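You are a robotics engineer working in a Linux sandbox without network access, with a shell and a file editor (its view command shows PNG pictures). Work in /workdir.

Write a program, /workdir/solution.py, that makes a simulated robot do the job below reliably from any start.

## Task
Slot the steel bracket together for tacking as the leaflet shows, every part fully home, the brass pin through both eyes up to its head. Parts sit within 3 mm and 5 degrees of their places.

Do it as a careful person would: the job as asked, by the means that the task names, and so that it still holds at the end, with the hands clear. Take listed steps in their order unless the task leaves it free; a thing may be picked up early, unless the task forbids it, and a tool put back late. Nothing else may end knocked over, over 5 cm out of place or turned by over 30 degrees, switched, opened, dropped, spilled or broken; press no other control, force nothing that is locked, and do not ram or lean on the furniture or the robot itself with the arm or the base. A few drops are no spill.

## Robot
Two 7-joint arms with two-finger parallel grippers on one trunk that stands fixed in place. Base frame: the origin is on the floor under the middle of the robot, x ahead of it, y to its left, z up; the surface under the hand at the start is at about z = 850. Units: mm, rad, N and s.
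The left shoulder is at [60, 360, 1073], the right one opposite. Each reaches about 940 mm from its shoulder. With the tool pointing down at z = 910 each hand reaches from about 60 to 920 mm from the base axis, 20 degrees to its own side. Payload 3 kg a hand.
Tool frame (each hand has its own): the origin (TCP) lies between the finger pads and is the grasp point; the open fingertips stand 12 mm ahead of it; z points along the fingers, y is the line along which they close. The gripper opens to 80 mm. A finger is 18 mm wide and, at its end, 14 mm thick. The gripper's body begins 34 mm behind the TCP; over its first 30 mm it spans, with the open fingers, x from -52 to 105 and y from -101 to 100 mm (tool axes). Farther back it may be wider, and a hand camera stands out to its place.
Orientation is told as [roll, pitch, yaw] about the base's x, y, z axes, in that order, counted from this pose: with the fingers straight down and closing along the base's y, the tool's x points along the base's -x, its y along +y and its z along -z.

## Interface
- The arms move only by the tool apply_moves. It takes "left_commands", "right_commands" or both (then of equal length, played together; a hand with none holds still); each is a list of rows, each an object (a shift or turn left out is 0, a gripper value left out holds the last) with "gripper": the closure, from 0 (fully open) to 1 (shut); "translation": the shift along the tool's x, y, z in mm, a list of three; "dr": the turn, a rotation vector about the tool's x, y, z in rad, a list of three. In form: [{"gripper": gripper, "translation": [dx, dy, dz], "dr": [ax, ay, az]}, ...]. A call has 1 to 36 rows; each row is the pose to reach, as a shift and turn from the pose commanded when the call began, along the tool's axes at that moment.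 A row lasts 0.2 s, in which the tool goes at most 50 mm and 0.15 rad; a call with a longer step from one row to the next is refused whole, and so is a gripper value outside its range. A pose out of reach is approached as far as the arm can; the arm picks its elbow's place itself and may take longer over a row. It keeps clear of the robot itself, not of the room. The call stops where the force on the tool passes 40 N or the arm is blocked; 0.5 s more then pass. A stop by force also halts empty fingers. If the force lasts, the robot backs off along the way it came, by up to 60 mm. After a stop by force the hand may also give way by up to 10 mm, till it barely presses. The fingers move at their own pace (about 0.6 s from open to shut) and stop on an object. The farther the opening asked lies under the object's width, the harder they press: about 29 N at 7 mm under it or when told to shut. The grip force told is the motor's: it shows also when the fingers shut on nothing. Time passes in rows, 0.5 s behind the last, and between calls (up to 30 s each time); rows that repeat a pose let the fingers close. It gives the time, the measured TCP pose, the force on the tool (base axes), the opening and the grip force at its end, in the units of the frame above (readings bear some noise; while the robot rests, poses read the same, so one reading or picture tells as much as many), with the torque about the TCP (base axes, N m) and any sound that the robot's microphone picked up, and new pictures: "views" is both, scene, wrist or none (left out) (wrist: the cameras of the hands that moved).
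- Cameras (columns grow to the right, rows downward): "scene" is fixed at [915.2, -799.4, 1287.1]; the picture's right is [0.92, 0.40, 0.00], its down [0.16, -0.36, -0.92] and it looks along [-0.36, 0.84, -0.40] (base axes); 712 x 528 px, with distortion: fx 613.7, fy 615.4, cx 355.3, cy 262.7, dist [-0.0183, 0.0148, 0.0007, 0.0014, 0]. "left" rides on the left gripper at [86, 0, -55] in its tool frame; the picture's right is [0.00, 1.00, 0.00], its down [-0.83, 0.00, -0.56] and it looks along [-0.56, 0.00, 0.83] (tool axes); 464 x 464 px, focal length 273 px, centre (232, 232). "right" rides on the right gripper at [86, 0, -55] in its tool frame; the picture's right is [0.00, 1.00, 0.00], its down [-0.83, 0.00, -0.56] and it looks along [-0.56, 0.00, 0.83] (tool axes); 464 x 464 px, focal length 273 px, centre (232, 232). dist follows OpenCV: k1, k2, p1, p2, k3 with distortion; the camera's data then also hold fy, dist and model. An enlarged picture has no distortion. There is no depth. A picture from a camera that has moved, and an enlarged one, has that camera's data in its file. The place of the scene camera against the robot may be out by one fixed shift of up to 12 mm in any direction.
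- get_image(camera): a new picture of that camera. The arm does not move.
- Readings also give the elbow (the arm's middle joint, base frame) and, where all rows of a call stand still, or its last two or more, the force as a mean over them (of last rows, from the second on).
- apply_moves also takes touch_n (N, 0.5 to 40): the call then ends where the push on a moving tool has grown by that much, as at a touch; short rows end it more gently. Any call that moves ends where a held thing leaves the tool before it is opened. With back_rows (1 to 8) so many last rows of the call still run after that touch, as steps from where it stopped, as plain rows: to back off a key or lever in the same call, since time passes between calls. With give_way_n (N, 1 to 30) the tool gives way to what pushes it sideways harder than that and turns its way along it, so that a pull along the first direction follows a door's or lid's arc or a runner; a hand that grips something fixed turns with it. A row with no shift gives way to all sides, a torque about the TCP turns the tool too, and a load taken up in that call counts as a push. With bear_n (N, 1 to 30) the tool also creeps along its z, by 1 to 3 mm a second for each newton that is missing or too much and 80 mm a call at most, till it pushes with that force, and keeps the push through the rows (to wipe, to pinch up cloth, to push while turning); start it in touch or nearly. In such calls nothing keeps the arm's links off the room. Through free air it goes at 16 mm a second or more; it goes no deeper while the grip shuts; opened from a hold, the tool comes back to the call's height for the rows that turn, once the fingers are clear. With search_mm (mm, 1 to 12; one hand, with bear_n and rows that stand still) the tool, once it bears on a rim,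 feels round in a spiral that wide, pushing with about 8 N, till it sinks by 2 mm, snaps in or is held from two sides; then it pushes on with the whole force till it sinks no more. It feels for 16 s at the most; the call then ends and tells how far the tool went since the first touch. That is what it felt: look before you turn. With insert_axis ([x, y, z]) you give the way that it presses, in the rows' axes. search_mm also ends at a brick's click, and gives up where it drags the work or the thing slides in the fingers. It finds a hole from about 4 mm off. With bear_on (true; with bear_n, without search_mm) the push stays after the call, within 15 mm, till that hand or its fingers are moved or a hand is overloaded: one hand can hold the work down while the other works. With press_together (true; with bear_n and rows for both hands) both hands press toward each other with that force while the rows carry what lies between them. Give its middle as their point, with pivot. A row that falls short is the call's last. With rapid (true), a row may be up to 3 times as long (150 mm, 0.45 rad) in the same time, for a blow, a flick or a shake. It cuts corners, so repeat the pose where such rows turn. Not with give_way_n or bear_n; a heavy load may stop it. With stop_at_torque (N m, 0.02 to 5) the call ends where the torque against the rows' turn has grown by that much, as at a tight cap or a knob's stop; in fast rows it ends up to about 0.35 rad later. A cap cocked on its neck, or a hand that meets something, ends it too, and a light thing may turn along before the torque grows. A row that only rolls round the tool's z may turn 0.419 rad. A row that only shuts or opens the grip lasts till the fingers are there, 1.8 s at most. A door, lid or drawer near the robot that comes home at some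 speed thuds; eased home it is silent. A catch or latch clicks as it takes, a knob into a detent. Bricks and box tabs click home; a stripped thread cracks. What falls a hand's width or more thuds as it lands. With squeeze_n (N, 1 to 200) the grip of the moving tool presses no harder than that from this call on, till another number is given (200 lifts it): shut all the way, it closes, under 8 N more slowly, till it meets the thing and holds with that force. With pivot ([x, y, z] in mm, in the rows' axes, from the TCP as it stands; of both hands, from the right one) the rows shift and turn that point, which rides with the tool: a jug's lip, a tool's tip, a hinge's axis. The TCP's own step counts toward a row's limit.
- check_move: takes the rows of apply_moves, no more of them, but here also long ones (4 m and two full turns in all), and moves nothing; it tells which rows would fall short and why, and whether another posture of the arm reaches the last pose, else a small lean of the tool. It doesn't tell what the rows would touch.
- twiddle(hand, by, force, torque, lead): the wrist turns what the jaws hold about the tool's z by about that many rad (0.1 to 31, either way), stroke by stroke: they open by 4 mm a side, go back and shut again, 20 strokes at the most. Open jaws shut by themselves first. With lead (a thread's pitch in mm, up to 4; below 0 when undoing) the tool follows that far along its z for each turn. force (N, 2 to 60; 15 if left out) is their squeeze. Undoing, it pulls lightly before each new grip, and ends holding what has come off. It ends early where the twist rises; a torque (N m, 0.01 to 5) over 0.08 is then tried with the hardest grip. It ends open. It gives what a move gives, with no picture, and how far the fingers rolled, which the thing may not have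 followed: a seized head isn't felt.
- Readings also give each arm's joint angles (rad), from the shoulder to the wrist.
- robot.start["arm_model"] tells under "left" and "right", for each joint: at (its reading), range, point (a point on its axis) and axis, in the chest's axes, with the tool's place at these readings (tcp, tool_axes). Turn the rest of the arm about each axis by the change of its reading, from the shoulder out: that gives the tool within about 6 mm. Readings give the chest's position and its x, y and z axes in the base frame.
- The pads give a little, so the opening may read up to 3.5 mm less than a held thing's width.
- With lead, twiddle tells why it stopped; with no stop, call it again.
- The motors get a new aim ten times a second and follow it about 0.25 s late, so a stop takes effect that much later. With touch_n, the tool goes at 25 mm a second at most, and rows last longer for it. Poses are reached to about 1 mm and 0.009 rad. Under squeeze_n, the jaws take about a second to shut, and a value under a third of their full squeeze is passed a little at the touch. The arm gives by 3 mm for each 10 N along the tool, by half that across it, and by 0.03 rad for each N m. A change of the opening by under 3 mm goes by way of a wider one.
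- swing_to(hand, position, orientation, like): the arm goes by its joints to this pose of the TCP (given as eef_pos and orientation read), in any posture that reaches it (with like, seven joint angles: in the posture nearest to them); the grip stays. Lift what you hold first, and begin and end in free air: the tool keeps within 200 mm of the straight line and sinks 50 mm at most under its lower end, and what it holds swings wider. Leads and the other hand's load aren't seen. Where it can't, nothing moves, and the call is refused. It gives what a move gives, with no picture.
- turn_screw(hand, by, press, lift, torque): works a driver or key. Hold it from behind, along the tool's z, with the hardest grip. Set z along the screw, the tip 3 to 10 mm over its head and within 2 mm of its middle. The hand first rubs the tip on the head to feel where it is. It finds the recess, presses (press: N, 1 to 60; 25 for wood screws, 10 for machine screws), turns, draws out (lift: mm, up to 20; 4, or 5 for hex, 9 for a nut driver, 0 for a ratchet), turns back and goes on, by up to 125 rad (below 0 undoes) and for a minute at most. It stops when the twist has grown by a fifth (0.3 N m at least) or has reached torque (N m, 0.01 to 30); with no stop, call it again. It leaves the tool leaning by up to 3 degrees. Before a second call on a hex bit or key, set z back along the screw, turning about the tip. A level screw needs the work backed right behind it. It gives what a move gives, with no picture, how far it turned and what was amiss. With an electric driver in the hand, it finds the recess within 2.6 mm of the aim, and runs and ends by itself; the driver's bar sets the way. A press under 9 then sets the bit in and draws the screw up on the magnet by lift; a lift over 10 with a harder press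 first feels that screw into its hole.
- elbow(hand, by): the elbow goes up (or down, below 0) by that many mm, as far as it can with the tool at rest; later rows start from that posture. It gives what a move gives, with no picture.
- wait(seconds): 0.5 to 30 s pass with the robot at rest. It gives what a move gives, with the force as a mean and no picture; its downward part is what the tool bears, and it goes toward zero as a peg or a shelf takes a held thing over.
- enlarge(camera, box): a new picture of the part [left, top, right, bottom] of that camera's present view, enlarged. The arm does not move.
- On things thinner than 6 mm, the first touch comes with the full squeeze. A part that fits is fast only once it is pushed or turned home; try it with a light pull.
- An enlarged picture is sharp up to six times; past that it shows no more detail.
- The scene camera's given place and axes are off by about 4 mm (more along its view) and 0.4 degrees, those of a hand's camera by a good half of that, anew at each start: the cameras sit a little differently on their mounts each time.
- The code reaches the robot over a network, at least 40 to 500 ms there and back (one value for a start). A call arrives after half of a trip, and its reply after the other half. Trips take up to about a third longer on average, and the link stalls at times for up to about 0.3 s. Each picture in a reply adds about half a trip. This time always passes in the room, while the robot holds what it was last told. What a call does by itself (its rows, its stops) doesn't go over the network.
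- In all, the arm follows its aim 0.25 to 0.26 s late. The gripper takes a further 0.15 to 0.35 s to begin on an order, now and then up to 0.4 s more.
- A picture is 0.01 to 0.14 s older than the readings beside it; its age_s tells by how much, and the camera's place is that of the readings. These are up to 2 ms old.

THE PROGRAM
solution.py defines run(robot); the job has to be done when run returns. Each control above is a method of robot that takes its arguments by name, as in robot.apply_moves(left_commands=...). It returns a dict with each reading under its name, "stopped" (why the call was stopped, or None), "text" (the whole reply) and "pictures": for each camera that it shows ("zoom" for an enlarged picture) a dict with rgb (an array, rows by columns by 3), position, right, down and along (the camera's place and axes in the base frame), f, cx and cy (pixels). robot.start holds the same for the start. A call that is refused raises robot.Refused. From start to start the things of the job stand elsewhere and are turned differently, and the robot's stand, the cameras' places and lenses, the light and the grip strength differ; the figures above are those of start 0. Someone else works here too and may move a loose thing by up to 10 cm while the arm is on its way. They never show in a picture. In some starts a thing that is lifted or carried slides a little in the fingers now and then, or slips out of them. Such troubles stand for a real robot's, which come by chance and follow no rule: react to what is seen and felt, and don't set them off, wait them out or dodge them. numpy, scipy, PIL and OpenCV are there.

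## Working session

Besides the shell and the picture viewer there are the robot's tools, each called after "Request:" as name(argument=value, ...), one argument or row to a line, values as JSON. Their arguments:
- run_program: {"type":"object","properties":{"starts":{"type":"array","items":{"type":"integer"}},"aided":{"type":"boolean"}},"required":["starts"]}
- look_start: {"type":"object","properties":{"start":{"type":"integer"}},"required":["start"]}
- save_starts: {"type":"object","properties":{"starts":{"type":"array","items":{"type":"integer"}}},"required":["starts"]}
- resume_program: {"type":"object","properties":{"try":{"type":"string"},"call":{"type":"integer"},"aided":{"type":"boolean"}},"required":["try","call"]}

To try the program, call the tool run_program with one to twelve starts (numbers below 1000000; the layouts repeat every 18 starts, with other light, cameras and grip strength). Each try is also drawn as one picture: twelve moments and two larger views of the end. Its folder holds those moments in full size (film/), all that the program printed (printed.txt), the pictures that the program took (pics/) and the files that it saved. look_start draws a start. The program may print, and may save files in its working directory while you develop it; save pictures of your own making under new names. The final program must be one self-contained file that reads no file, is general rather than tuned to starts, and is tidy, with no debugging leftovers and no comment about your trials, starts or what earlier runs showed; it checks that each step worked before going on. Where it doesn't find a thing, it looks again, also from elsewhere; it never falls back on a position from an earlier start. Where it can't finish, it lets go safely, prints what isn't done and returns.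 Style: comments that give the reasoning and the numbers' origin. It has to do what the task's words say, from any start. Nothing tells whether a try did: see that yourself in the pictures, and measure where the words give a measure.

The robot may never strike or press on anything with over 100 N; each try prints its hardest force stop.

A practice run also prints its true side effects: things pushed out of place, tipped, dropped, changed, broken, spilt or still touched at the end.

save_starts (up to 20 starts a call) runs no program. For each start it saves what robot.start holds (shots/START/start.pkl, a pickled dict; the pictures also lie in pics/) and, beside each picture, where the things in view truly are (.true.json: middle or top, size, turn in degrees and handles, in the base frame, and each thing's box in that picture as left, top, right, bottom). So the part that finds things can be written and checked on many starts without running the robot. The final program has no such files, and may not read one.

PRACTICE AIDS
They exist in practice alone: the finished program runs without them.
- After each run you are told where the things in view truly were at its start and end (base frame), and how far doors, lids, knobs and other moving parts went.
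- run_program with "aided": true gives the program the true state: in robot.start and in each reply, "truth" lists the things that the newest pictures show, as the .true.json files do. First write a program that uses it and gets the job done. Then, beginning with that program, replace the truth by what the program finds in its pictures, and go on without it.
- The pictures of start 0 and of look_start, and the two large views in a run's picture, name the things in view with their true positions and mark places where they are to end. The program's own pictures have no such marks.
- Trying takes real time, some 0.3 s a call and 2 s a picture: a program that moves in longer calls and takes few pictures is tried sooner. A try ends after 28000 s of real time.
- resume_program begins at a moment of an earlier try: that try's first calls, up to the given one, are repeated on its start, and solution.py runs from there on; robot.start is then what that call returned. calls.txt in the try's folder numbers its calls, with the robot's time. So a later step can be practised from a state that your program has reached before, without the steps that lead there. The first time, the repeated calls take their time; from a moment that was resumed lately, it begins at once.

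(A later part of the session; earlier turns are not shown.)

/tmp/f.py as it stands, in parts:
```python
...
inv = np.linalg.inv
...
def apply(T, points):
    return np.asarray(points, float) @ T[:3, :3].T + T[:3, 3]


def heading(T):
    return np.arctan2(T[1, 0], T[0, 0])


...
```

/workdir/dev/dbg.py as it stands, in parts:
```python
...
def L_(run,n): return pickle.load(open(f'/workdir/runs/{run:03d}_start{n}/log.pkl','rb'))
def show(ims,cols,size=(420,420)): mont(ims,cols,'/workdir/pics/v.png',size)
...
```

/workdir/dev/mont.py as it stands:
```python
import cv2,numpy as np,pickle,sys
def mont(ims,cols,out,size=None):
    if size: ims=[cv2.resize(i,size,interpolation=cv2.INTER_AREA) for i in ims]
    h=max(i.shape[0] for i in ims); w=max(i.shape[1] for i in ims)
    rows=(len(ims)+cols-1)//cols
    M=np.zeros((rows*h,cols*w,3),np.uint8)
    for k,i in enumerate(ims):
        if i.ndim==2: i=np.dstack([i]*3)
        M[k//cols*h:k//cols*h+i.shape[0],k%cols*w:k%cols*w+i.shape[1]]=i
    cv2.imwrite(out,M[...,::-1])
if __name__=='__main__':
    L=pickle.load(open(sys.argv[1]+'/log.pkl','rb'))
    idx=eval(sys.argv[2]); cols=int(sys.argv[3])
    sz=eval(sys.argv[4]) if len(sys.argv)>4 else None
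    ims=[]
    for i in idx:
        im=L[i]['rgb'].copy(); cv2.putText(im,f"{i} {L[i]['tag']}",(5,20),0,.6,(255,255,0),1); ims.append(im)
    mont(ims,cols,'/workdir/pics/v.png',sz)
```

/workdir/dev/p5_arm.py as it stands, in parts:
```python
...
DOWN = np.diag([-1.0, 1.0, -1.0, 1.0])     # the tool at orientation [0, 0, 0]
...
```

```bash
cd /workdir/runs; for s in 131 134 136 137 133; do echo == $s; grep "INJECT\|SETBACK\|examined\|or fallen\|TRUTH\|STAND\|PUSH\|pushed\|stray\|survey:\|handed\|touched\|DROPPED" 026_start$s/notes.txt | grep -v "unwound\|boss\|not where" | cut -c1-110 | awk '!(/no hand gets/ && n++>1)' | head -36; done
```

```text
== 131
[20]   or fallen [496.6 -58.0 875.0] [0.7 0.7 -0.013] 0.23
[20]    TRUTH False err [-70.0 -20.2 -12.2] h23 t180 mine t0
[57] INJECT rib rack 4.4
[57] DROPPED rib [612.1 141.3 974.8] [0.000 0.000 0.000] None
[64] examined rib 3 [612.5 141.2 874.6] [0.001 -0.001 1.0] 0.78
[64]    TRUTH True err [-0.5 -0.9 -0.4] h50 t0 mine t0
[85] SETBACK the gusset does not go home
[91] STAND UP gusset [('right', 6, 6.0)]
[92] INJECT gusset carry 0.24
[92] DROPPED gusset [552.3 -36.9 971.2] [0.000 0.000 0.000] None
[99]   or fallen [557.9 -59.9 874.3] [0.005 0.004 -1.0] 0.59
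[99]    TRUTH True err [-0.1 -0.9 -2.0] h23 t180 mine t180
[102] examined gusset 3 [549.1 -51.0 863.8] [0.017 0.026 1.0] 0.34
[102]   or fallen [518.4 -32.1 876.8] [-0.1 1.0 -0.3] 0.43
[102]    TRUTH False err [43.7 -29.4 1.8] h24 t87 mine t0
[105] stray [516.0 -14.0] 3 gusset [525.8 -27.9 872.9] [-0.8 0.6 0.054] 0.74
[105] SETBACK no hand gets at a fallen gusset
[109] SETBACK no hand gets at a fallen gusset
== 134
[37] INJECT rib carry 0.54
[37] DROPPED rib [539.2 -196.8 973.8] [0.000 0.000 0.000] None
[44]    TRUTH True err [-1.0 -1.0 -0.3] h11 t0 mine t1
[47] examined rib 3 [552.7 -196.8 842.4] [-0.032 -0.051 1.0] 0.27
[47]   or fallen [547.9 -202.3 868.1] [-0.5 -0.8 0.3] 0.78
[47]    TRUTH True err [-1.0 -1.7 0.4] h26 t70 mine t71
[47] SETBACK no hand gets at a fallen rib
[51] SETBACK no hand gets at a fallen rib
== 136
[20] DROPPED web [694.4 -230.1 925.7] [0.000 0.000 -14.6] stopped in row 12 (right hand): the held thing left 
[27] examined web 3 [694.1 -230.3 858.0] [0.005 0.002 1.0] 0.75
[27]    TRUTH True err [0.3 -1.2 0.028] h33 t0 mine t0
[49] DROPPED rib [514.9 18.4 974.1] [0.000 0.000 0.000] stopped in row 6 (right hand): the held thing left the
[56] examined rib 3 [513.6 18.6 861.9] [-0.002 0.001 1.0] 0.75
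[56]    TRUTH True err [0.5 -1.4 -0.092] h37 t0 mine t0
[100] INJECT lug rack 5.3
[100] DROPPED lug [602.1 -71.7 977.6] [0.000 0.000 0.000] None
[107] examined lug 3 [603.1 -74.3 859.6] [-0.096 -0.005 1.0] 0.30
[107]   or fallen [611.6 -62.0 877.9] [0.7 0.7 -0.096] 0.70
[107]    TRUTH True err [0.070 -0.7 0.2] h26 t96 mine t96
[114] STAND UP lug [('right', 6, 40), ('left', 0, 6.0)]
[122] handed over 5.60 [-0.2 -0.010 0.010]
[132] INJECT pin carry 0.22
[132] DROPPED pin [669.8 52.4 999.0] [0.000 0.000 0.000] None
[139] examined pin 3 [677.0 51.9 860.8] [-0.023 0.050 1.0] 0.22
[139]   or fallen [665.2 61.0 871.8] [-0.061 0.080 1.0] 0.26
[139]    TRUTH False err [38.8 -39.7 -17.0] h27 t99 mine t0
[142] stray [714.0 126.0] 3 pin [727.3 144.0 861.4] [0.041 -0.096 1.0] 0.39
[145] stray [770.0 68.0] 3 pin [790.2 75.2 856.5] [0.062 -0.061 1.0] 0.42
[148] stray [694.0 166.0] 3 pin [722.2 189.2 863.0] [-0.067 -0.073 1.0] 0.37
[151] stray [770.0 -68.0] 3 pin [778.5 -85.9 860.7] [-0.093 -0.090 1.0] 0.22
[154] stray [634.0 208.0] 3 pin [633.1 178.2 861.8] [0.068 0.070 1.0] 0.22
[157] stray [840.0 -2.0] 3 pin [857.9 5.7 858.1] [0.053 -0.048 1.0] 0.34
[160] stray [730.0 -4.0] 3 pin [717.4 8.4 858.8] [0.068 0.036 1.0] 0.38
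[163] stray [702.0 278.0] 3 pin [678.9 251.7 861.0] [0.085 0.070 1.0] 0.26
[166] stray [748.0 100.0] 3 pin [780.6 82.1 859.9] [-0.038 0.064 1.0] 0.49
[169] stray [840.0 -142.0] 3 pin [835.1 -106.1 863.8] [0.001 -0.1 1.0] 0.23
[169] survey: a pin is not to be seen
[176] stray [716.0 124.0] 3 pin [727.0 137.6 858.1] [-0.048 0.064 1.0] 0.40
[179] stray [770.0 66.0] 3 pin [788.7 75.4 858.6] [0.053 -0.035 1.0] 0.44
[182] stray [692.0 164.0] 3 pin [689.3 129.1 1126.4] [-0.061 0.099 1.0] 0.38
[185] stray [770.0 -70.0] 3 pin [779.2 -86.0 860.4] [-0.082 -0.082 1.0] 0.23
[188] stray [636.0 204.0] 3 pin [636.5 175.7 861.5] [0.058 0.060 1.0] 0.21
[191] stray [714.0 88.0] 3 pin [688.3 88.3 858.3] [0.1 -0.1 1.0] 0.32
[194] stray [658.0 142.0] 3 pin [659.4 115.6 860.9] [-0.097 0.073 1.0] 0.39
== 137
[78] INJECT gusset carry 0.41
[78] DROPPED gusset [563.5 -130.1 967.0] [0.000 0.000 0.000] None
[85] examined gusset 3 [545.2 -122.6 851.4] [0.004 0.031 1.0] 0.26
[85]   or fallen [576.0 -155.8 863.0] [-0.006 0.013 1.0] 0.28
[85]    TRUTH False err [-30.3 -87.0 11.3] h15 t90 mine t0
[88] stray [586.0 -34.0] 3 gusset [603.6 -28.3 865.2] [-0.9 -0.4 0.002] 0.77
[95] PUSH gusset right [-60.5 -35.2 0.000] 0.00
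[95] pushed 0.43 [0.3 0.5 -0.1]
[98] examined gusset 3 [597.3 -39.0 858.5] [-0.9 -0.4 -0.089] 0.27
[98]   or fallen [577.7 -41.5 864.3] [-0.9 -0.5 -0.2] 0.76
[98]    TRUTH True err [0.5 1.0 0.1] h10 t104 mine t103
[98] STAND UP gusset [('left', 19, 40), ('right', 14, 6.0)]
[101] handed over 5.80 [0.2 -0.8 -0.1]
[104] INJECT gusset rack -4.1
[104] DROPPED gusset [621.8 -52.0 964.5] [0.000 0.000 0.000] None
[111] examined gusset 3 [639.7 -52.3 876.6] [-0.004 0.081 1.0] 0.26
[111]   or fallen [632.8 -51.1 878.3] [0.7 0.7 0.004] 0.68
[111]    TRUTH True err [-0.2 0.7 0.3] h28 t90 mine t90
[111] STAND UP gusset [('right', 11, 40), ('left', 2, 6.0)]
[114] handed over 5.80 [-0.1 -0.050 0.6]
[138] INJECT deck carry 0.65
[138] DROPPED deck [584.8 -31.2 948.2] [0.000 0.000 0.000] None
[145] examined deck 3 [584.2 -43.8 861.4] [-0.063 -0.014 1.0] 0.43
[145]   or fallen [581.9 -44.5 868.2] [0.088 -0.2 1.0] 0.84
[145]    TRUTH True err [0.2 0.9 0.2] h22 t11 mine t10
[145] SETBACK no hand gets at a fallen deck
[149] SETBACK no hand gets at a fallen deck
== 133
[95] DROPPED deck [563.5 -53.3 961.7] [-24.3 -72.4 4.4] stopped in row 9 (left hand): the held thing left the 
[102] examined deck 3 [571.2 20.0 850.5] [0.005 -0.003 1.0] 0.00
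[102]   or fallen [600.3 49.0 892.7] [0.4 0.5 0.8] 0.36
[102]    TRUTH False err [-35.8 -90.0 -24.5] h29 t3 mine t0
[105] stray [608.0 110.0] 3 deck [605.8 109.4 874.9] [0.043 -0.042 1.0] 0.82
[106] INJECT deck rack -5.6
[106] DROPPED deck [623.9 106.4 948.2] [0.000 0.000 0.000] None
[113] examined deck 3 [610.2 114.8 875.0] [0.038 -0.049 1.0] 0.76
[113]    TRUTH True err [0.3 -1.4 -0.017] h29 t3 mine t4
[143] examined pin 3 [752.0 132.5 871.9] [0.017 0.012 1.0] 0.62
[143]   or fallen [751.9 132.3 871.3] [-0.064 0.082 1.0] 0.48
[143]    TRUTH True err [-1.1 -0.5 -0.058] h22 t90 mine t1
[151] examined pin 3 [751.2 130.2 871.6] [-0.029 -0.028 1.0] 0.59
[151]   or fallen [751.2 130.1 871.5] [-0.010 -0.012 1.0] 0.59
[151]    TRUTH True err [-1.0 -0.9 -0.4] h22 t90 mine t2
[162] SETBACK the pin does not go home
[169] INJECT pin rack -4.8
[169] DROPPED pin [561.8 95.5 994.2] [0.000 0.000 0.000] None
[176] examined pin 3 [555.0 103.9 884.6] [-0.035 0.078 1.0] 0.55
[176]   or fallen [555.0 103.9 884.6] [-0.049 0.064 1.0] 0.55
[176]    TRUTH True err [0.009 -1.1 -0.5] h34 t85 mine t5
```

```bash
cd /workdir/dev; sed -n 1,215p p6_plan.py
```

```text
# ---------------------------------------------------------------------------
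# Planning: which arm takes a part, and how.
# ---------------------------------------------------------------------------
ROOMY = 20.0        # more room than this is not measured


@functools.lru_cache(maxsize=None)
def hand_points(gap):
    return np.vstack([prism.edges[:, :3] for prism in fingers(gap) + HAND])


class Room:
    """Tells how near the hand and the wrist come to these things and to the table."""

    def __init__(self, things, table=True):
        self.floor = TABLE_Z if table else -np.inf
        self.solids = [(prism, thing.T, apply(thing.T, prism.edges[:, :3]))
                       for thing in things for prism in thing.shape]
        self.low = np.reshape([edges.min(0) for _, _, edges in self.solids], (-1, 3))
        self.high = np.reshape([edges.max(0) for _, _, edges in self.solids], (-1, 3))
        self.known = {}

    def __call__(self, arm, T, gap):
        wrist, forearm = arm.posture(T)[:2]
        # The wrist and the forearm are taken as balls of 62 mm radius.
        balls = np.vstack([wrist - np.outer([0, 60, 120, 180], forearm), apply(T, [0, 0, -207])])
        pieces = [(apply(T, piece.edges[:, :3]), 0, piece) for piece in fingers(round(gap)) + HAND]
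        room = ROOMY
        for points, radius, piece in pieces + [(balls, 62, None)]:
            columns = points.T.copy()
            low, high = columns.min(1) - radius, columns.max(1) + radius
            room = min(room, low[2] - self.floor)
            for k in np.flatnonzero(((self.low < high + room) & (self.high > low - room)).all(1)):
                prism, pose, edges = self.solids[k]
                room = min(room, prism.distance(pose, points, room + radius).min() - radius)
                if piece:
                    room = min(room, piece.distance(T, edges, room).min())
        return room

    def blinds(self, arm, T):
        """Whether something stands between the hand's camera and its TCP."""
        eye = (T @ LENS)[:3, 3]
        return any(prism.hides(pose, eye, T[None, :3, 3])[0]
                   for (prism, pose, _), top in zip(self.solids, self.high[:, 2]) if top > T[2, 3])

    def strain(self, arm, T, gap):
        """The cost of going straight down to this tool pose; infinite if it cannot be done."""
        key = (arm.side, gap, (np.round(T, 2) + 0.0).tobytes())
            stretch, twist = np.min([arm.posture(raised(T, h))[2:] for h in (0, 80)], axis=0)
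            spare = self(arm, T, gap) if min(stretch, twist) >= 0 else 0
            if spare > 1:
                spare = min(spare, *(self(arm, raised(T, h), gap) for h in (15, 35, 60)))
            self.known[key] = np.inf if spare <= 1 else (
                12 * max(0, 1 / spare - 1 / 7) + 0.1 * max(0, 20 - stretch) + 6 * max(0, 0.3 - twist)
                + 20 * self.blinds(arm, T))

    def taking(self, arm, T, width):
        """The cost of taking a part of this width at the tool pose: the jaws must also be free to shut."""
        cost = self.strain(arm, T, opening(width))
        return cost if cost < np.inf and self(arm, T, width) > 1 else np.inf


# A hold: the TCP's place in the part's frame with y along the jaws' closing line, the width
# between the pads, a cost that ranks the holds of one kind, and by how many degrees the hand
# may swing about the closing line.
Hold = collections.namedtuple("Hold", "frame width cost swing", defaults=[175])
HOLDS = {
    # The pads end 12 mm under the TCP and are flat up to 7 mm above it. The high holds are
    # for when a neighbour has fallen against the part.
    "web": [Hold(shift(z=39), SHEET, 0), Hold(shift(z=50), SHEET, 60, 0)],
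    "rib": [Hold(shift(z=38), SHEET, 0), Hold(shift(z=51), SHEET, 60, 0)],
    # No finger fits between a gusset and the webs, so it is held beyond their ends.
    "gusset": [Hold(flat(7, 0, 23, yaw), SHEET, 0) for yaw in (0, PI)],
    "lug": [Hold(shift(z=35), SHEET, 0), Hold(shift(z=43), SHEET, 60, 0)],
    # Off its middle, so that the fingertips pass between two ribs; higher if it lies on the table.
    "deck": [Hold(shift(x, 0, z), 56, z - 7) for x in (-15, 15) for z in (7, 13.5)],
    # A leaning hand needs a higher hold; those beside the axis suit a boss on its side or its head.
    "boss": [Hold(shift(z=14), 24, 0), Hold(shift(z=17.5), 24, 3)]
    + [Hold(shift(x, 0, z), 24, 6) for x in (-5, 5) for z in (10.5, -3)],
    # By the head, best with the point toward the camera.
    "pin": [Hold(flat(-12, 0, z, yaw), 20, cost + 2 * z) for yaw, cost in ((PI, 0), (0, 35)) for z in (2, 4.5)],
}
PIN_BY_ITS_ENDS = [Hold(flat(13.5, 0, z, yaw), 67, z - 5) for z in (5, 7.5) for yaw in (-PI / 2, PI / 2)]
BOSS_BY_ITS_ENDS = [Hold(shift(z=3) @ turn(x=side * PI / 2) @ shift(z=5), 21, 3) for side in (-1, 1)]


def by_edges(x, z, closing, width):
    """Holds on two edges of a lying sheet, closing along its z (0) or x (PI / 2). At a depth of
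    10.5 the fingertips stay 1.5 mm above what it lies on."""
    return [Hold(shift(x, 0, z) @ turn(x=face * PI / 2) @ turn(z=closing + flip) @ shift(z=depth), width, depth, 0)
            for face in (-1, 1) for flip in (0, PI) for depth in (4, 10.5, 11.5)]


def by_faces(*points):
    return [Hold(flat(x, 0, z, yaw), SHEET, 2 * k) for k, (x, z) in enumerate(points) for yaw in (0, PI)]


# A sheet that has fallen is taken as it lies or stands, and passed on to be held along its top.
FALLEN_HOLDS = {
    "web": by_edges(0, 25, 0, 50) + by_edges(TAB_X, 25, 0, 65) + by_edges(-TAB_X, 25, 0, 65)
    + by_faces((46, 36), (30, 10)),
    "rib": by_edges(0, 25, 0, 50) + by_edges(6, 25, 0, 50) + by_edges(-6, 25, 0, 50) + by_faces((36, 12), (0, 12)),
    "gusset": by_edges(1, 9, PI / 2, 40) + by_faces((4, 16), (-6, 4), (-8, 28)),
    "lug": by_edges(0, 11, PI / 2, 40) + by_faces((0, 30), (0, 6)),
    "deck": HOLDS["deck"],
}
TOP_HOLDS = {"web": by_faces((20, 40), (32, 40), (44, 40)), "rib": by_faces((14, 40), (22, 36), (32, 24)),
             "gusset": by_faces((-2, 28), (-8, 35)), "lug": by_faces((0, 35), (0, 39))}
Plan = collections.namedtuple("Plan", "cost arm turned grip width goal")
Solid = collections.namedtuple("Solid", "shape T")
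STEEPEST = 0.9      # at a greater lean the hand's back would be on the table
APART = 3.0         # the least room between the two hands when they pass a part


def opening(width):
    """The gap for going down round a part: 8 mm to spare on each side."""
    return min(width + 16, FULL_GAP)


def lean_of(T):
    return np.arccos(np.clip(-T[2, 2], -1, 1))


def takes(thing, holds):
    """The ways to hold the thing, the best first: cost, its pose, the tool's pose in its frame, width."""
    found = []
    for hold, symmetry in itertools.product(holds, SYMMETRIES[thing.kind]):
        turned = thing.T @ symmetry
        for pitch in np.radians(np.arange(-hold.swing, hold.swing + 1, 5)):
            tool = hold.frame @ turn(y=pitch) @ DOWN
            T = turned @ tool
            # The hand comes straight down, so the jaws' line may slope only as far as their spare room allows.
            if lean_of(T) < STEEPEST and abs(T[2, 1]) < (0.13 if thing.kind in ("boss", "pin") else 0.45):
                found.append((hold.cost + 15 * lean_of(T), turned, tool, hold.width))
    return sorted(found, key=lambda take: take[0])


def plan_transfer(arms, thing, goals, obstacles, holds=None):
    """The easiest way to bring the thing to one of the goals (poses), or None."""
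    room, best = Room(obstacles), Plan(np.inf, *[None] * 5)
    for base, turned, tool, width in takes(thing, holds or HOLDS[thing.kind]):
        if base >= best.cost:
            break
        for arm in arms:
            take = turned @ tool
            cost = base + 0.5 * (not arm.calibrated) + room.taking(arm, take, width)
            for goal in goals if cost < best.cost else []:
                put = goal @ tool
                if lean_of(put) < STEEPEST:
                    total = cost + 5 * lean_of(put) + 0.5 * abs(arm.coordinates(put)[3] - arm.coordinates(take)[3])
                    if total < best.cost:
                        total += room.strain(arm, put, width + 10)
                    if total < best.cost:
                        best = Plan(total, arm, turned, inv(tool), width, goal)
    return best if best.arm else None


def meeting(giver, giving, taking, spot, yaw):
    """The part's pose at which two tools (given in its frame) form a V over the spot, each on its own side."""
    across, down = unit(giving[:3, 2] - taking[:3, 2]), unit(giving[:3, 2] + taking[:3, 2])
    onward = level(yaw - np.sign(giver.shoulder[1]) * PI / 2)
    R = np.eye(4)
    R[:3, :3] = np.c_[onward, -UP, np.cross(onward, -UP)] @ np.c_[across, down, np.cross(across, down)].T
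    return shift(*spot) @ R @ shift(*-giving[:3, 3])


def plan_lifts(arms, thing, room):
    """The ways to get hold of a fallen part, the easiest first."""
    plans = [Plan(base + room.taking(arm, turned @ tool, width), arm, turned, inv(tool), width, None)
             for base, turned, tool, width in takes(thing, FALLEN_HOLDS[thing.kind])[:60] for arm in arms]
    return sorted((plan for plan in plans if plan.cost < np.inf), key=lambda plan: plan.cost)


def pushing_poses(part, ahead):
    """Poses of the shut hand just behind a lying part and square to its edge, from which a push
    in this direction passes through the part's middle, so that it slides without turning."""
    prism = part.shape[0]
    normal = (part.T @ prism.frame)[:3, 2]
    rim, outward = apply(part.T, prism.edges[:, :3]) - part.middle, prism.edges[:, 9:12] @ part.T[:3, :3].T
    rim -= np.outer(rim @ normal, normal)
    # The fingertips hold without slipping up to 0.6 rad off the edge's normal.
    facing = np.flatnonzero((outward @ ahead < -np.cos(0.6)) & (np.abs(np.cross(rim, ahead)[:, 2]) < 7))
    if not len(facing):
        return
    k = facing[np.argmin(rim[facing] @ ahead)]
    back = unit(outward[k] * [1, 1, 0])
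    contact = part.middle + ahead * (rim[k] @ back) / (ahead @ back) + rim[k, 2] * UP
    across = np.cross(UP, back)
    for quarter, lean in itertools.product(range(4), (0 * back, 0.3 * back, -0.3 * back, 0.2 * across, -0.2 * across)):
        R = tool_down(0, 0, 0, np.arctan2(back[1], back[0]) + quarter * PI / 2, lean)
        tips = apply(R, hand_points(0))
        lowest = tips[:, 2].min()
        front = (tips[tips[:, 2] < lowest + 8] @ back).min()
        # They reach down to 1.8 mm above a sheet's underside, or farther where it overhangs.
        for depth in (1.2, 5):
            yield shift(*contact + (3 - front) * back - (lowest + depth) * UP) @ R


def plan_handover(arms, thing, goals, obstacles, spot):
    """How one hand takes a fallen sheet and passes it to the other over the spot, which brings it
    upright to one of the goals: a Plan for each hand, or None."""
    room = Room(obstacles)
    seconds = takes(Thing(thing.kind, np.eye(4)), TOP_HOLDS[thing.kind])
    for first in plan_lifts(arms, thing, room)[:12]:
        giver, giving = first.arm, inv(first.grip)
        taker = next(arm for arm in arms if arm is not giver)
        for (cost, turned, tool, width), yaw in itertools.product(seconds, (0, 0.5, -0.5)):
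            taking = turned @ tool
            # Each hand leans by half the angle between them.
            if not np.cos(2 * STEEPEST) < giving[:3, 2] @ taking[:3, 2] < 0.7:
                continue
            T = meeting(giver, giving, taking, spot, yaw)
            poses = [[T @ pose @ shift(z=-back) for back in (0, 25, 90)] for pose in (giving, taking)]
```

```bash
cd /workdir/dev; sed -n 215,300p p6_plan.py; grep -A12 "^\[124\]" ../runs/026_start126/notes.txt | cut -c1-150 | head -16;  grep "^\[8[0-9]\]\|^\[9[01]\]" ../runs/026_start131/notes.txt | cut -c1-150; cat > h5.py <<'E'
from dbg import *
import gc
ims=[]
for n,idx in ((131,(103,105)),(134,(45,47)),(137,(143,145)),(128,(143,187)),(136,(137,139)),(126,(126,133))):
    L=L_(26,n); ims+=[L[i]['rgb'].copy() for i in idx]; del L; gc.collect()
show(ims,4,(400,400))
E
python3 h5.py
```

```text
            poses = [[T @ pose @ shift(z=-back) for back in (0, 25, 90)] for pose in (giving, taking)]
            if not (giver.reaches(*poses[0]) and taker.reaches(*poses[1])):
                continue
            other = Room([Solid(fingers(opening(first.width)) + fingers(first.width) + HAND, poses[0][0])])
            if (all(other(taker, pose, opening(width)) > APART for pose in poses[1])
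                    and min(room(giver, poses[0][0], first.width), room(taker, poses[1][0], width)) >= ROOMY):
                strain, goal = min(((room.strain(taker, goal @ tool, width + 10), goal) for goal in goals),
                                   key=lambda option: option[0])
                if strain < np.inf:
                    return first._replace(goal=T), Plan(cost + strain, taker, T @ turned, inv(tool), width, goal)
    return None


# ---------------------------------------------------------------------------
# The plate is often too far off for upright hands. It is too wide to grip, so it
# is slid: both fingertips rake it by an edge, or one hooks into a hole and tows it.
# On the table a point is a complex number, and a stance is a pair of them: a middle
# and a unit turn.
# ---------------------------------------------------------------------------
EASY_REACH = 750.0      # from the shoulder; an upright hand gets to 765 at carrying height


def point_of(v):
    return v[0] + 1j * v[1]


def stance_of(T):
    return np.array([point_of(T[:2, 3]), np.exp(1j * heading(T))])


def pose_of(stance, z):
    return flat(stance[0].real, stance[0].imag, z, np.angle(stance[1]))


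def placed(stances, points):
    """Where these points of a body lie, in each of its stances."""
    return stances[..., :1] + stances[..., 1:] * np.asarray(points)


def outside(stances, points, half=(100, 65)):
    """How far the points lie outside a rectangle (the plate) in these stances."""
    local = (points - stances[..., 0]) / stances[..., 1]
    x, y = np.abs(local.real) - half[0], np.abs(local.imag) - half[1]
    return np.hypot(np.maximum(x, 0), np.maximum(y, 0)) + np.minimum(np.maximum(x, y), 0)


PLATE_RIM = np.concatenate([np.linspace(point_of(a), point_of(b), 6, endpoint=False) for a, b in zip(
    rectangle(200, 130), np.roll(rectangle(200, 130), -1, 0))])


# The legs: the point that is drawn and its way, both in the plate's frame, and 1 for a hook.
# A rake keeps the plate straight within a quarter radian of the edge's normal. A hook creeps
# out over some 200 mm, and would jackknife the plate if it pushed.
LEGS = np.array(
    [(edge, -edge / abs(edge) * length * np.exp(1j * off), 0)
     for edge in (100, -100, 65j, -65j) for length in (40, 90, 150) for off in (-0.25, 0, 0.25)]
    + [(hole, hole / abs(hole) * length * np.exp(1j * off), 1)
       for hole in (point_of(HOLE), -point_of(HOLE)) for length in (50, 100) for off in np.arange(-6, 7) * 0.3])


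def towed(stances, legs, steps=6):
    """The plate's stances along a leg. Hooked, it trails like a cart on a shaft of 165 mm, as measured."""
    spin, track = stances[..., 1], []
    points, ways, hooks = legs[..., 0], legs[..., 1] * spin, legs[..., 2].real
    start = stances[..., 0] + spin * points
    for k in range(1, steps + 1):
        spin = spin * np.exp(1j * hooks * (ways / steps / (spin * points) * np.abs(points)).imag / 165)
        track.append(np.stack([start + ways * k / steps - spin * points, spin], -1))
    return np.stack(track, -2)


def towing_pose(plate, leg, off, lean, flip, roll):
    """The open hand's pose at the start of a leg, for the plate at this pose.

    It leans against the way; off turns it from there, flip puts its camera on the upper side.
    """
    point, way, hooks = leg
    against = np.angle(-way if hooks else point) + off
    R = tool_down(0, 0, 0, against + flip, lean * level(against)) @ turn(x=roll)
    corners = apply(R, [[x, y, TIP] for x in (-9, 9) for y in (-47.25, 47.25)])
    lowest = corners[corners[:, 2] < corners[:, 2].min() + 0.1].mean(0)
    # A hook's tip slants, so it starts 2 mm short of the hole's middle; a rake starts 8 mm behind the edge.
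    aside = -2 * level(against) if hooks else 8 * level(against) + (2.8 - SLAB) * UP
    return plate @ shift(point.real, point.imag) @ shift(*(aside - lowest)) @ R
[124]    TRUE in tool frame [-0.010 -0.097 -2.5] tilt 0
[124] load gusset [-0.1 0.1 1.7 -0.001 -0.000 -0.000] 0.64
[124] touch 0.39 [-0.5 -0.2 0.4 -0.001 0.011 -0.001] [0.1 -0.8 1.9] True
[124] set down gusset [-0.5 -0.2 0.4 -0.001 0.011 -0.001]
[125] sight gusset [-1.0 -0.3 0.002 -0.001 0.000 -0.001] 0.75 exposure 0.32
[125] PLAN gusset left 1.51 0.00
[126] sight gusset [-0.7 -0.4 0.001 0.003 -0.000 -0.001] 0.80 exposure 0.40
[126] gripped gusset 5.50 [-0.032 -0.4 0.6 0.000 0.001 0.002] [0.2 -0.1 0.090]
[126] STOP left [560.0 145.4 965.5] stopped in row 6 (left hand): the held thing left the tool; the commanded pose is now the measured one
[126] DROPPED gusset [560.0 145.4 965.5] [0.000 0.000 0.000] stopped in row 6 (left hand): the held thing left the tool; the commanded pose is now the
[126] SETBACK the gusset is not where it was
[130] rack [569.6 86.0] -0.79 0.57
[130] plate [501.8 -237.5] 0.71
[130] sight rack [1.1 -0.7 0.3 0.000 0.000 0.000] 0.54 exposure 3.09
[133] examined gusset 3 [556.8 146.6 865.6] [-0.015 0.012 1.0] 0.31
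[133]   or fallen [570.2 192.9 877.2] [0.6 -0.6 0.5] 0.28
[80]    TRUE in tool frame [8.4 1.5 0.4] tilt 0
[81]    TRUE in tool frame [8.4 1.5 0.4] tilt 0
[81] load gusset [6.9 -0.1 -0.021 -0.001 -0.000 -0.001] 0.40
[81] sight plate [-0.3 -0.5 -0.055 0.000 -0.000 0.001] 0.90 exposure 0.52
[82]    TRUE in tool frame [1.9 0.7 -0.028] tilt 0
[83]    TRUE in tool frame [1.9 0.7 -0.031] tilt 0
[83] load gusset [0.4 0.038 -0.3 0.000 0.000 -0.001] 0.61
[83] sight plate [-0.2 0.2 -0.040 -0.000 -0.000 0.000] 0.89 exposure 0.38
[83] touch 13.80 [3.6 0.5 13.8 0.003 -0.001 0.002] [-0.1 -0.1 -0.2] True
[83] search [1.9 -0.008 7.5 -0.003 0.001 0.011] [-0.6 1.0 6.9] 
[85] load gusset [0.1 0.021 0.074 0.000 -0.001 -0.001] 0.61
[85] sight plate [2.5 -1.7 0.049 -0.000 -0.000 0.023] 0.88 exposure 0.38
[85] touch 14.45 [3.3 -0.2 14.5 0.002 0.001 0.003] [-2.0 2.9 -0.1] True
[85] search [4.1 -0.7 7.5 0.002 -0.004 0.001] [-2.7 2.0 6.2] and): it sank and bears again, or is held from two sides; the com
[85] SETBACK the gusset does not go home
[86]    TRUE in tool frame [-0.6 -1.5 0.1] tilt 2
[86] load gusset [-0.060 -0.010 -0.012 -0.000 -0.001 -0.000] 0.65
[86] touch 12.82 [-0.3 0.4 12.8 -0.001 0.004 -0.002] [0.5 0.1 -0.6] True
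[86] search [-0.052 -3.6 -0.2 0.004 0.004 0.005] [-0.7 0.070 6.9] and): it sank and bears again, or is held from two sides; the com
[86] set down gusset [-0.052 -3.6 -0.2 0.004 0.004 0.005]
[87] sight gusset [0.052 -5.8 -0.003 0.023 0.000 0.027] 0.80 exposure 0.52
[91] rack [607.0 74.9] -0.80 0.49
[91] plate [486.1 -226.2] 0.78
[91] sight rack [1.3 -0.6 0.4 -0.000 0.000 -0.001] 0.64 exposure 3.67
[91] STAND UP gusset [('right', 6, 6.0)]
```

View /workdir/pics/v.png

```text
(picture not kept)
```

```bash
cd /workdir/dev; sed -n '/^\[83\] PLAN/,/^\[115\]/p' ../runs/026_start129/notes.txt | cut -c1-120 | grep -v "rack\|plate \[[0-9][0-9][0-9]" | tail -22; cat > h5.py <<'E'
from dbg import *
L=L_(26,129)
for i in (84,85,86,87,103,104,105,110,111,112,113,114):
    d=L[i]; th=dict((k,T) for k,T,h in d['things'] if k=='plate'); P=th['plate']; held=[T for k,T,h in d['things'] if h]
    print(i,d['cam'],d['T'][:3,3],'tool in plate',apply(inv(P),d['T'][:3,3]),'yaw %.2f'%heading(inv(P)@d['T']@DOWN), held and apply(inv(P),held[0][:3,3]))
show([L[i]['rgb'] for i in (85,86,112,114)],4,(400,400))
E
python3 h5.py
```

```text
[96]    TRUE in tool frame [1.8 -0.2 -0.030] tilt 0
[96] load gusset [-0.078 -0.086 -0.050 -0.002 0.000 -0.002] 0.51
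[96] touch -0.36 [1.1 0.8 -0.4 -0.001 -0.002 -0.006] [0.3 0.1 0.5] True
[96] set down gusset [1.1 0.8 -0.4 -0.001 -0.002 -0.006]
[97] sight gusset [1.6 0.7 -0.002 0.001 -0.000 0.006] 0.75 exposure 0.40
[101] PLAN gusset right 2.22 0.00
[102] sight gusset [0.056 -0.3 -0.003 -0.001 0.000 0.003] 0.80 exposure 0.40
[102] gripped gusset 5.30 [0.3 -0.6 -0.6 0.003 -0.004 0.003] [0.1 -0.2 0.030]
[104] load gusset [-0.7 -0.068 0.027 -0.001 -0.000 -0.001] 0.45
[104] sight plate [0.4 -0.036 0.8 -0.000 -0.000 0.000] 0.76 exposure 0.51
[104] SETBACK the right arm did not get there (stopped in row 8 (right hand): the force on the tool changed by as much a
[105]    TRUE in tool frame [2.5 -0.9 -0.5] tilt 1
[105] load gusset [-0.063 -0.1 -0.014 -0.002 0.000 -0.002] 0.51
[105] touch -0.08 [0.6 1.1 -0.073 0.000 -0.003 0.002] [-0.2 -0.7 0.1] True
[105] set down gusset [0.6 1.1 -0.073 0.000 -0.003 0.002]
[106] sight gusset [1.5 0.5 -0.003 -0.007 -0.000 0.013] 0.81 exposure 0.40
[110] PLAN gusset right 14.19 0.26
[111] sight gusset [1.0 0.7 0.001 0.016 -0.000 -0.007] 0.80 exposure 0.51
[111] gripped gusset 5.90 [1.3 -0.2 -0.4 0.005 0.002 0.002] [0.1 -0.070 -0.2]
[113] load gusset [0.4 -0.042 0.4 -0.002 -0.001 0.000] 0.62
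[113] sight plate [0.3 0.040 1.0 -0.000 0.000 -0.000] 0.80 exposure 0.41
[115] load gusset [0.045 -0.1 0.078 -0.002 -0.000 0.002] 0.58
84 right [ 521.312 -172.89   958.567] tool in plate [ -53.946 -166.162  100.567] yaw -1.59 []
85 right [ 551.79  -383.86   967.985] tool in plate [ 78.935   0.511 109.985] yaw 3.14 [71.126  0.593 85.284]
86 right [ 551.88  -383.85   967.987] tool in plate [ 78.866   0.57  109.987] yaw 3.14 [71.055  0.647 85.286]
87 right [ 521.527 -173.77   927.067] tool in plate [ -53.58  -165.716   69.067] yaw -1.59 [ -53.588 -173.853   44.255]
103 right [ 553.475 -382.121  968.168] tool in plate [ 76.708   0.34  110.168] yaw -3.14 [69.434  0.423 86.57 ]
104 right [ 553.476 -382.118  968.173] tool in plate [ 76.705   0.338 110.173] yaw -3.14 [69.429  0.422 86.576]
105 right [ 523.711 -175.635  924.827] tool in plate [ -53.793 -162.743   66.826] yaw -1.58 [ -53.539 -170.559   43.206]
110 right [ 697.872 -179.057 1158.412] tool in plate [-170.585  -33.501  300.412] yaw 2.60 []
111 right [ 522.302 -175.929  962.096] tool in plate [ 52.478 163.461 104.096] yaw -1.56 []
112 right [ 657.037 -269.489  968.174] tool in plate [ 76.616   1.213 110.174] yaw -0.01 [70.904  1.149 86.379]
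113 right [ 657.037 -269.489  968.174] tool in plate [ 76.616   1.213 110.174] yaw -0.01 [70.904  1.149 86.379]
114 right [ 657.229 -270.155  900.68 ] tool in plate [75.913  0.605 42.68 ] yaw -0.00 [70.439  0.608 19.317]
```

View /workdir/pics/v.png

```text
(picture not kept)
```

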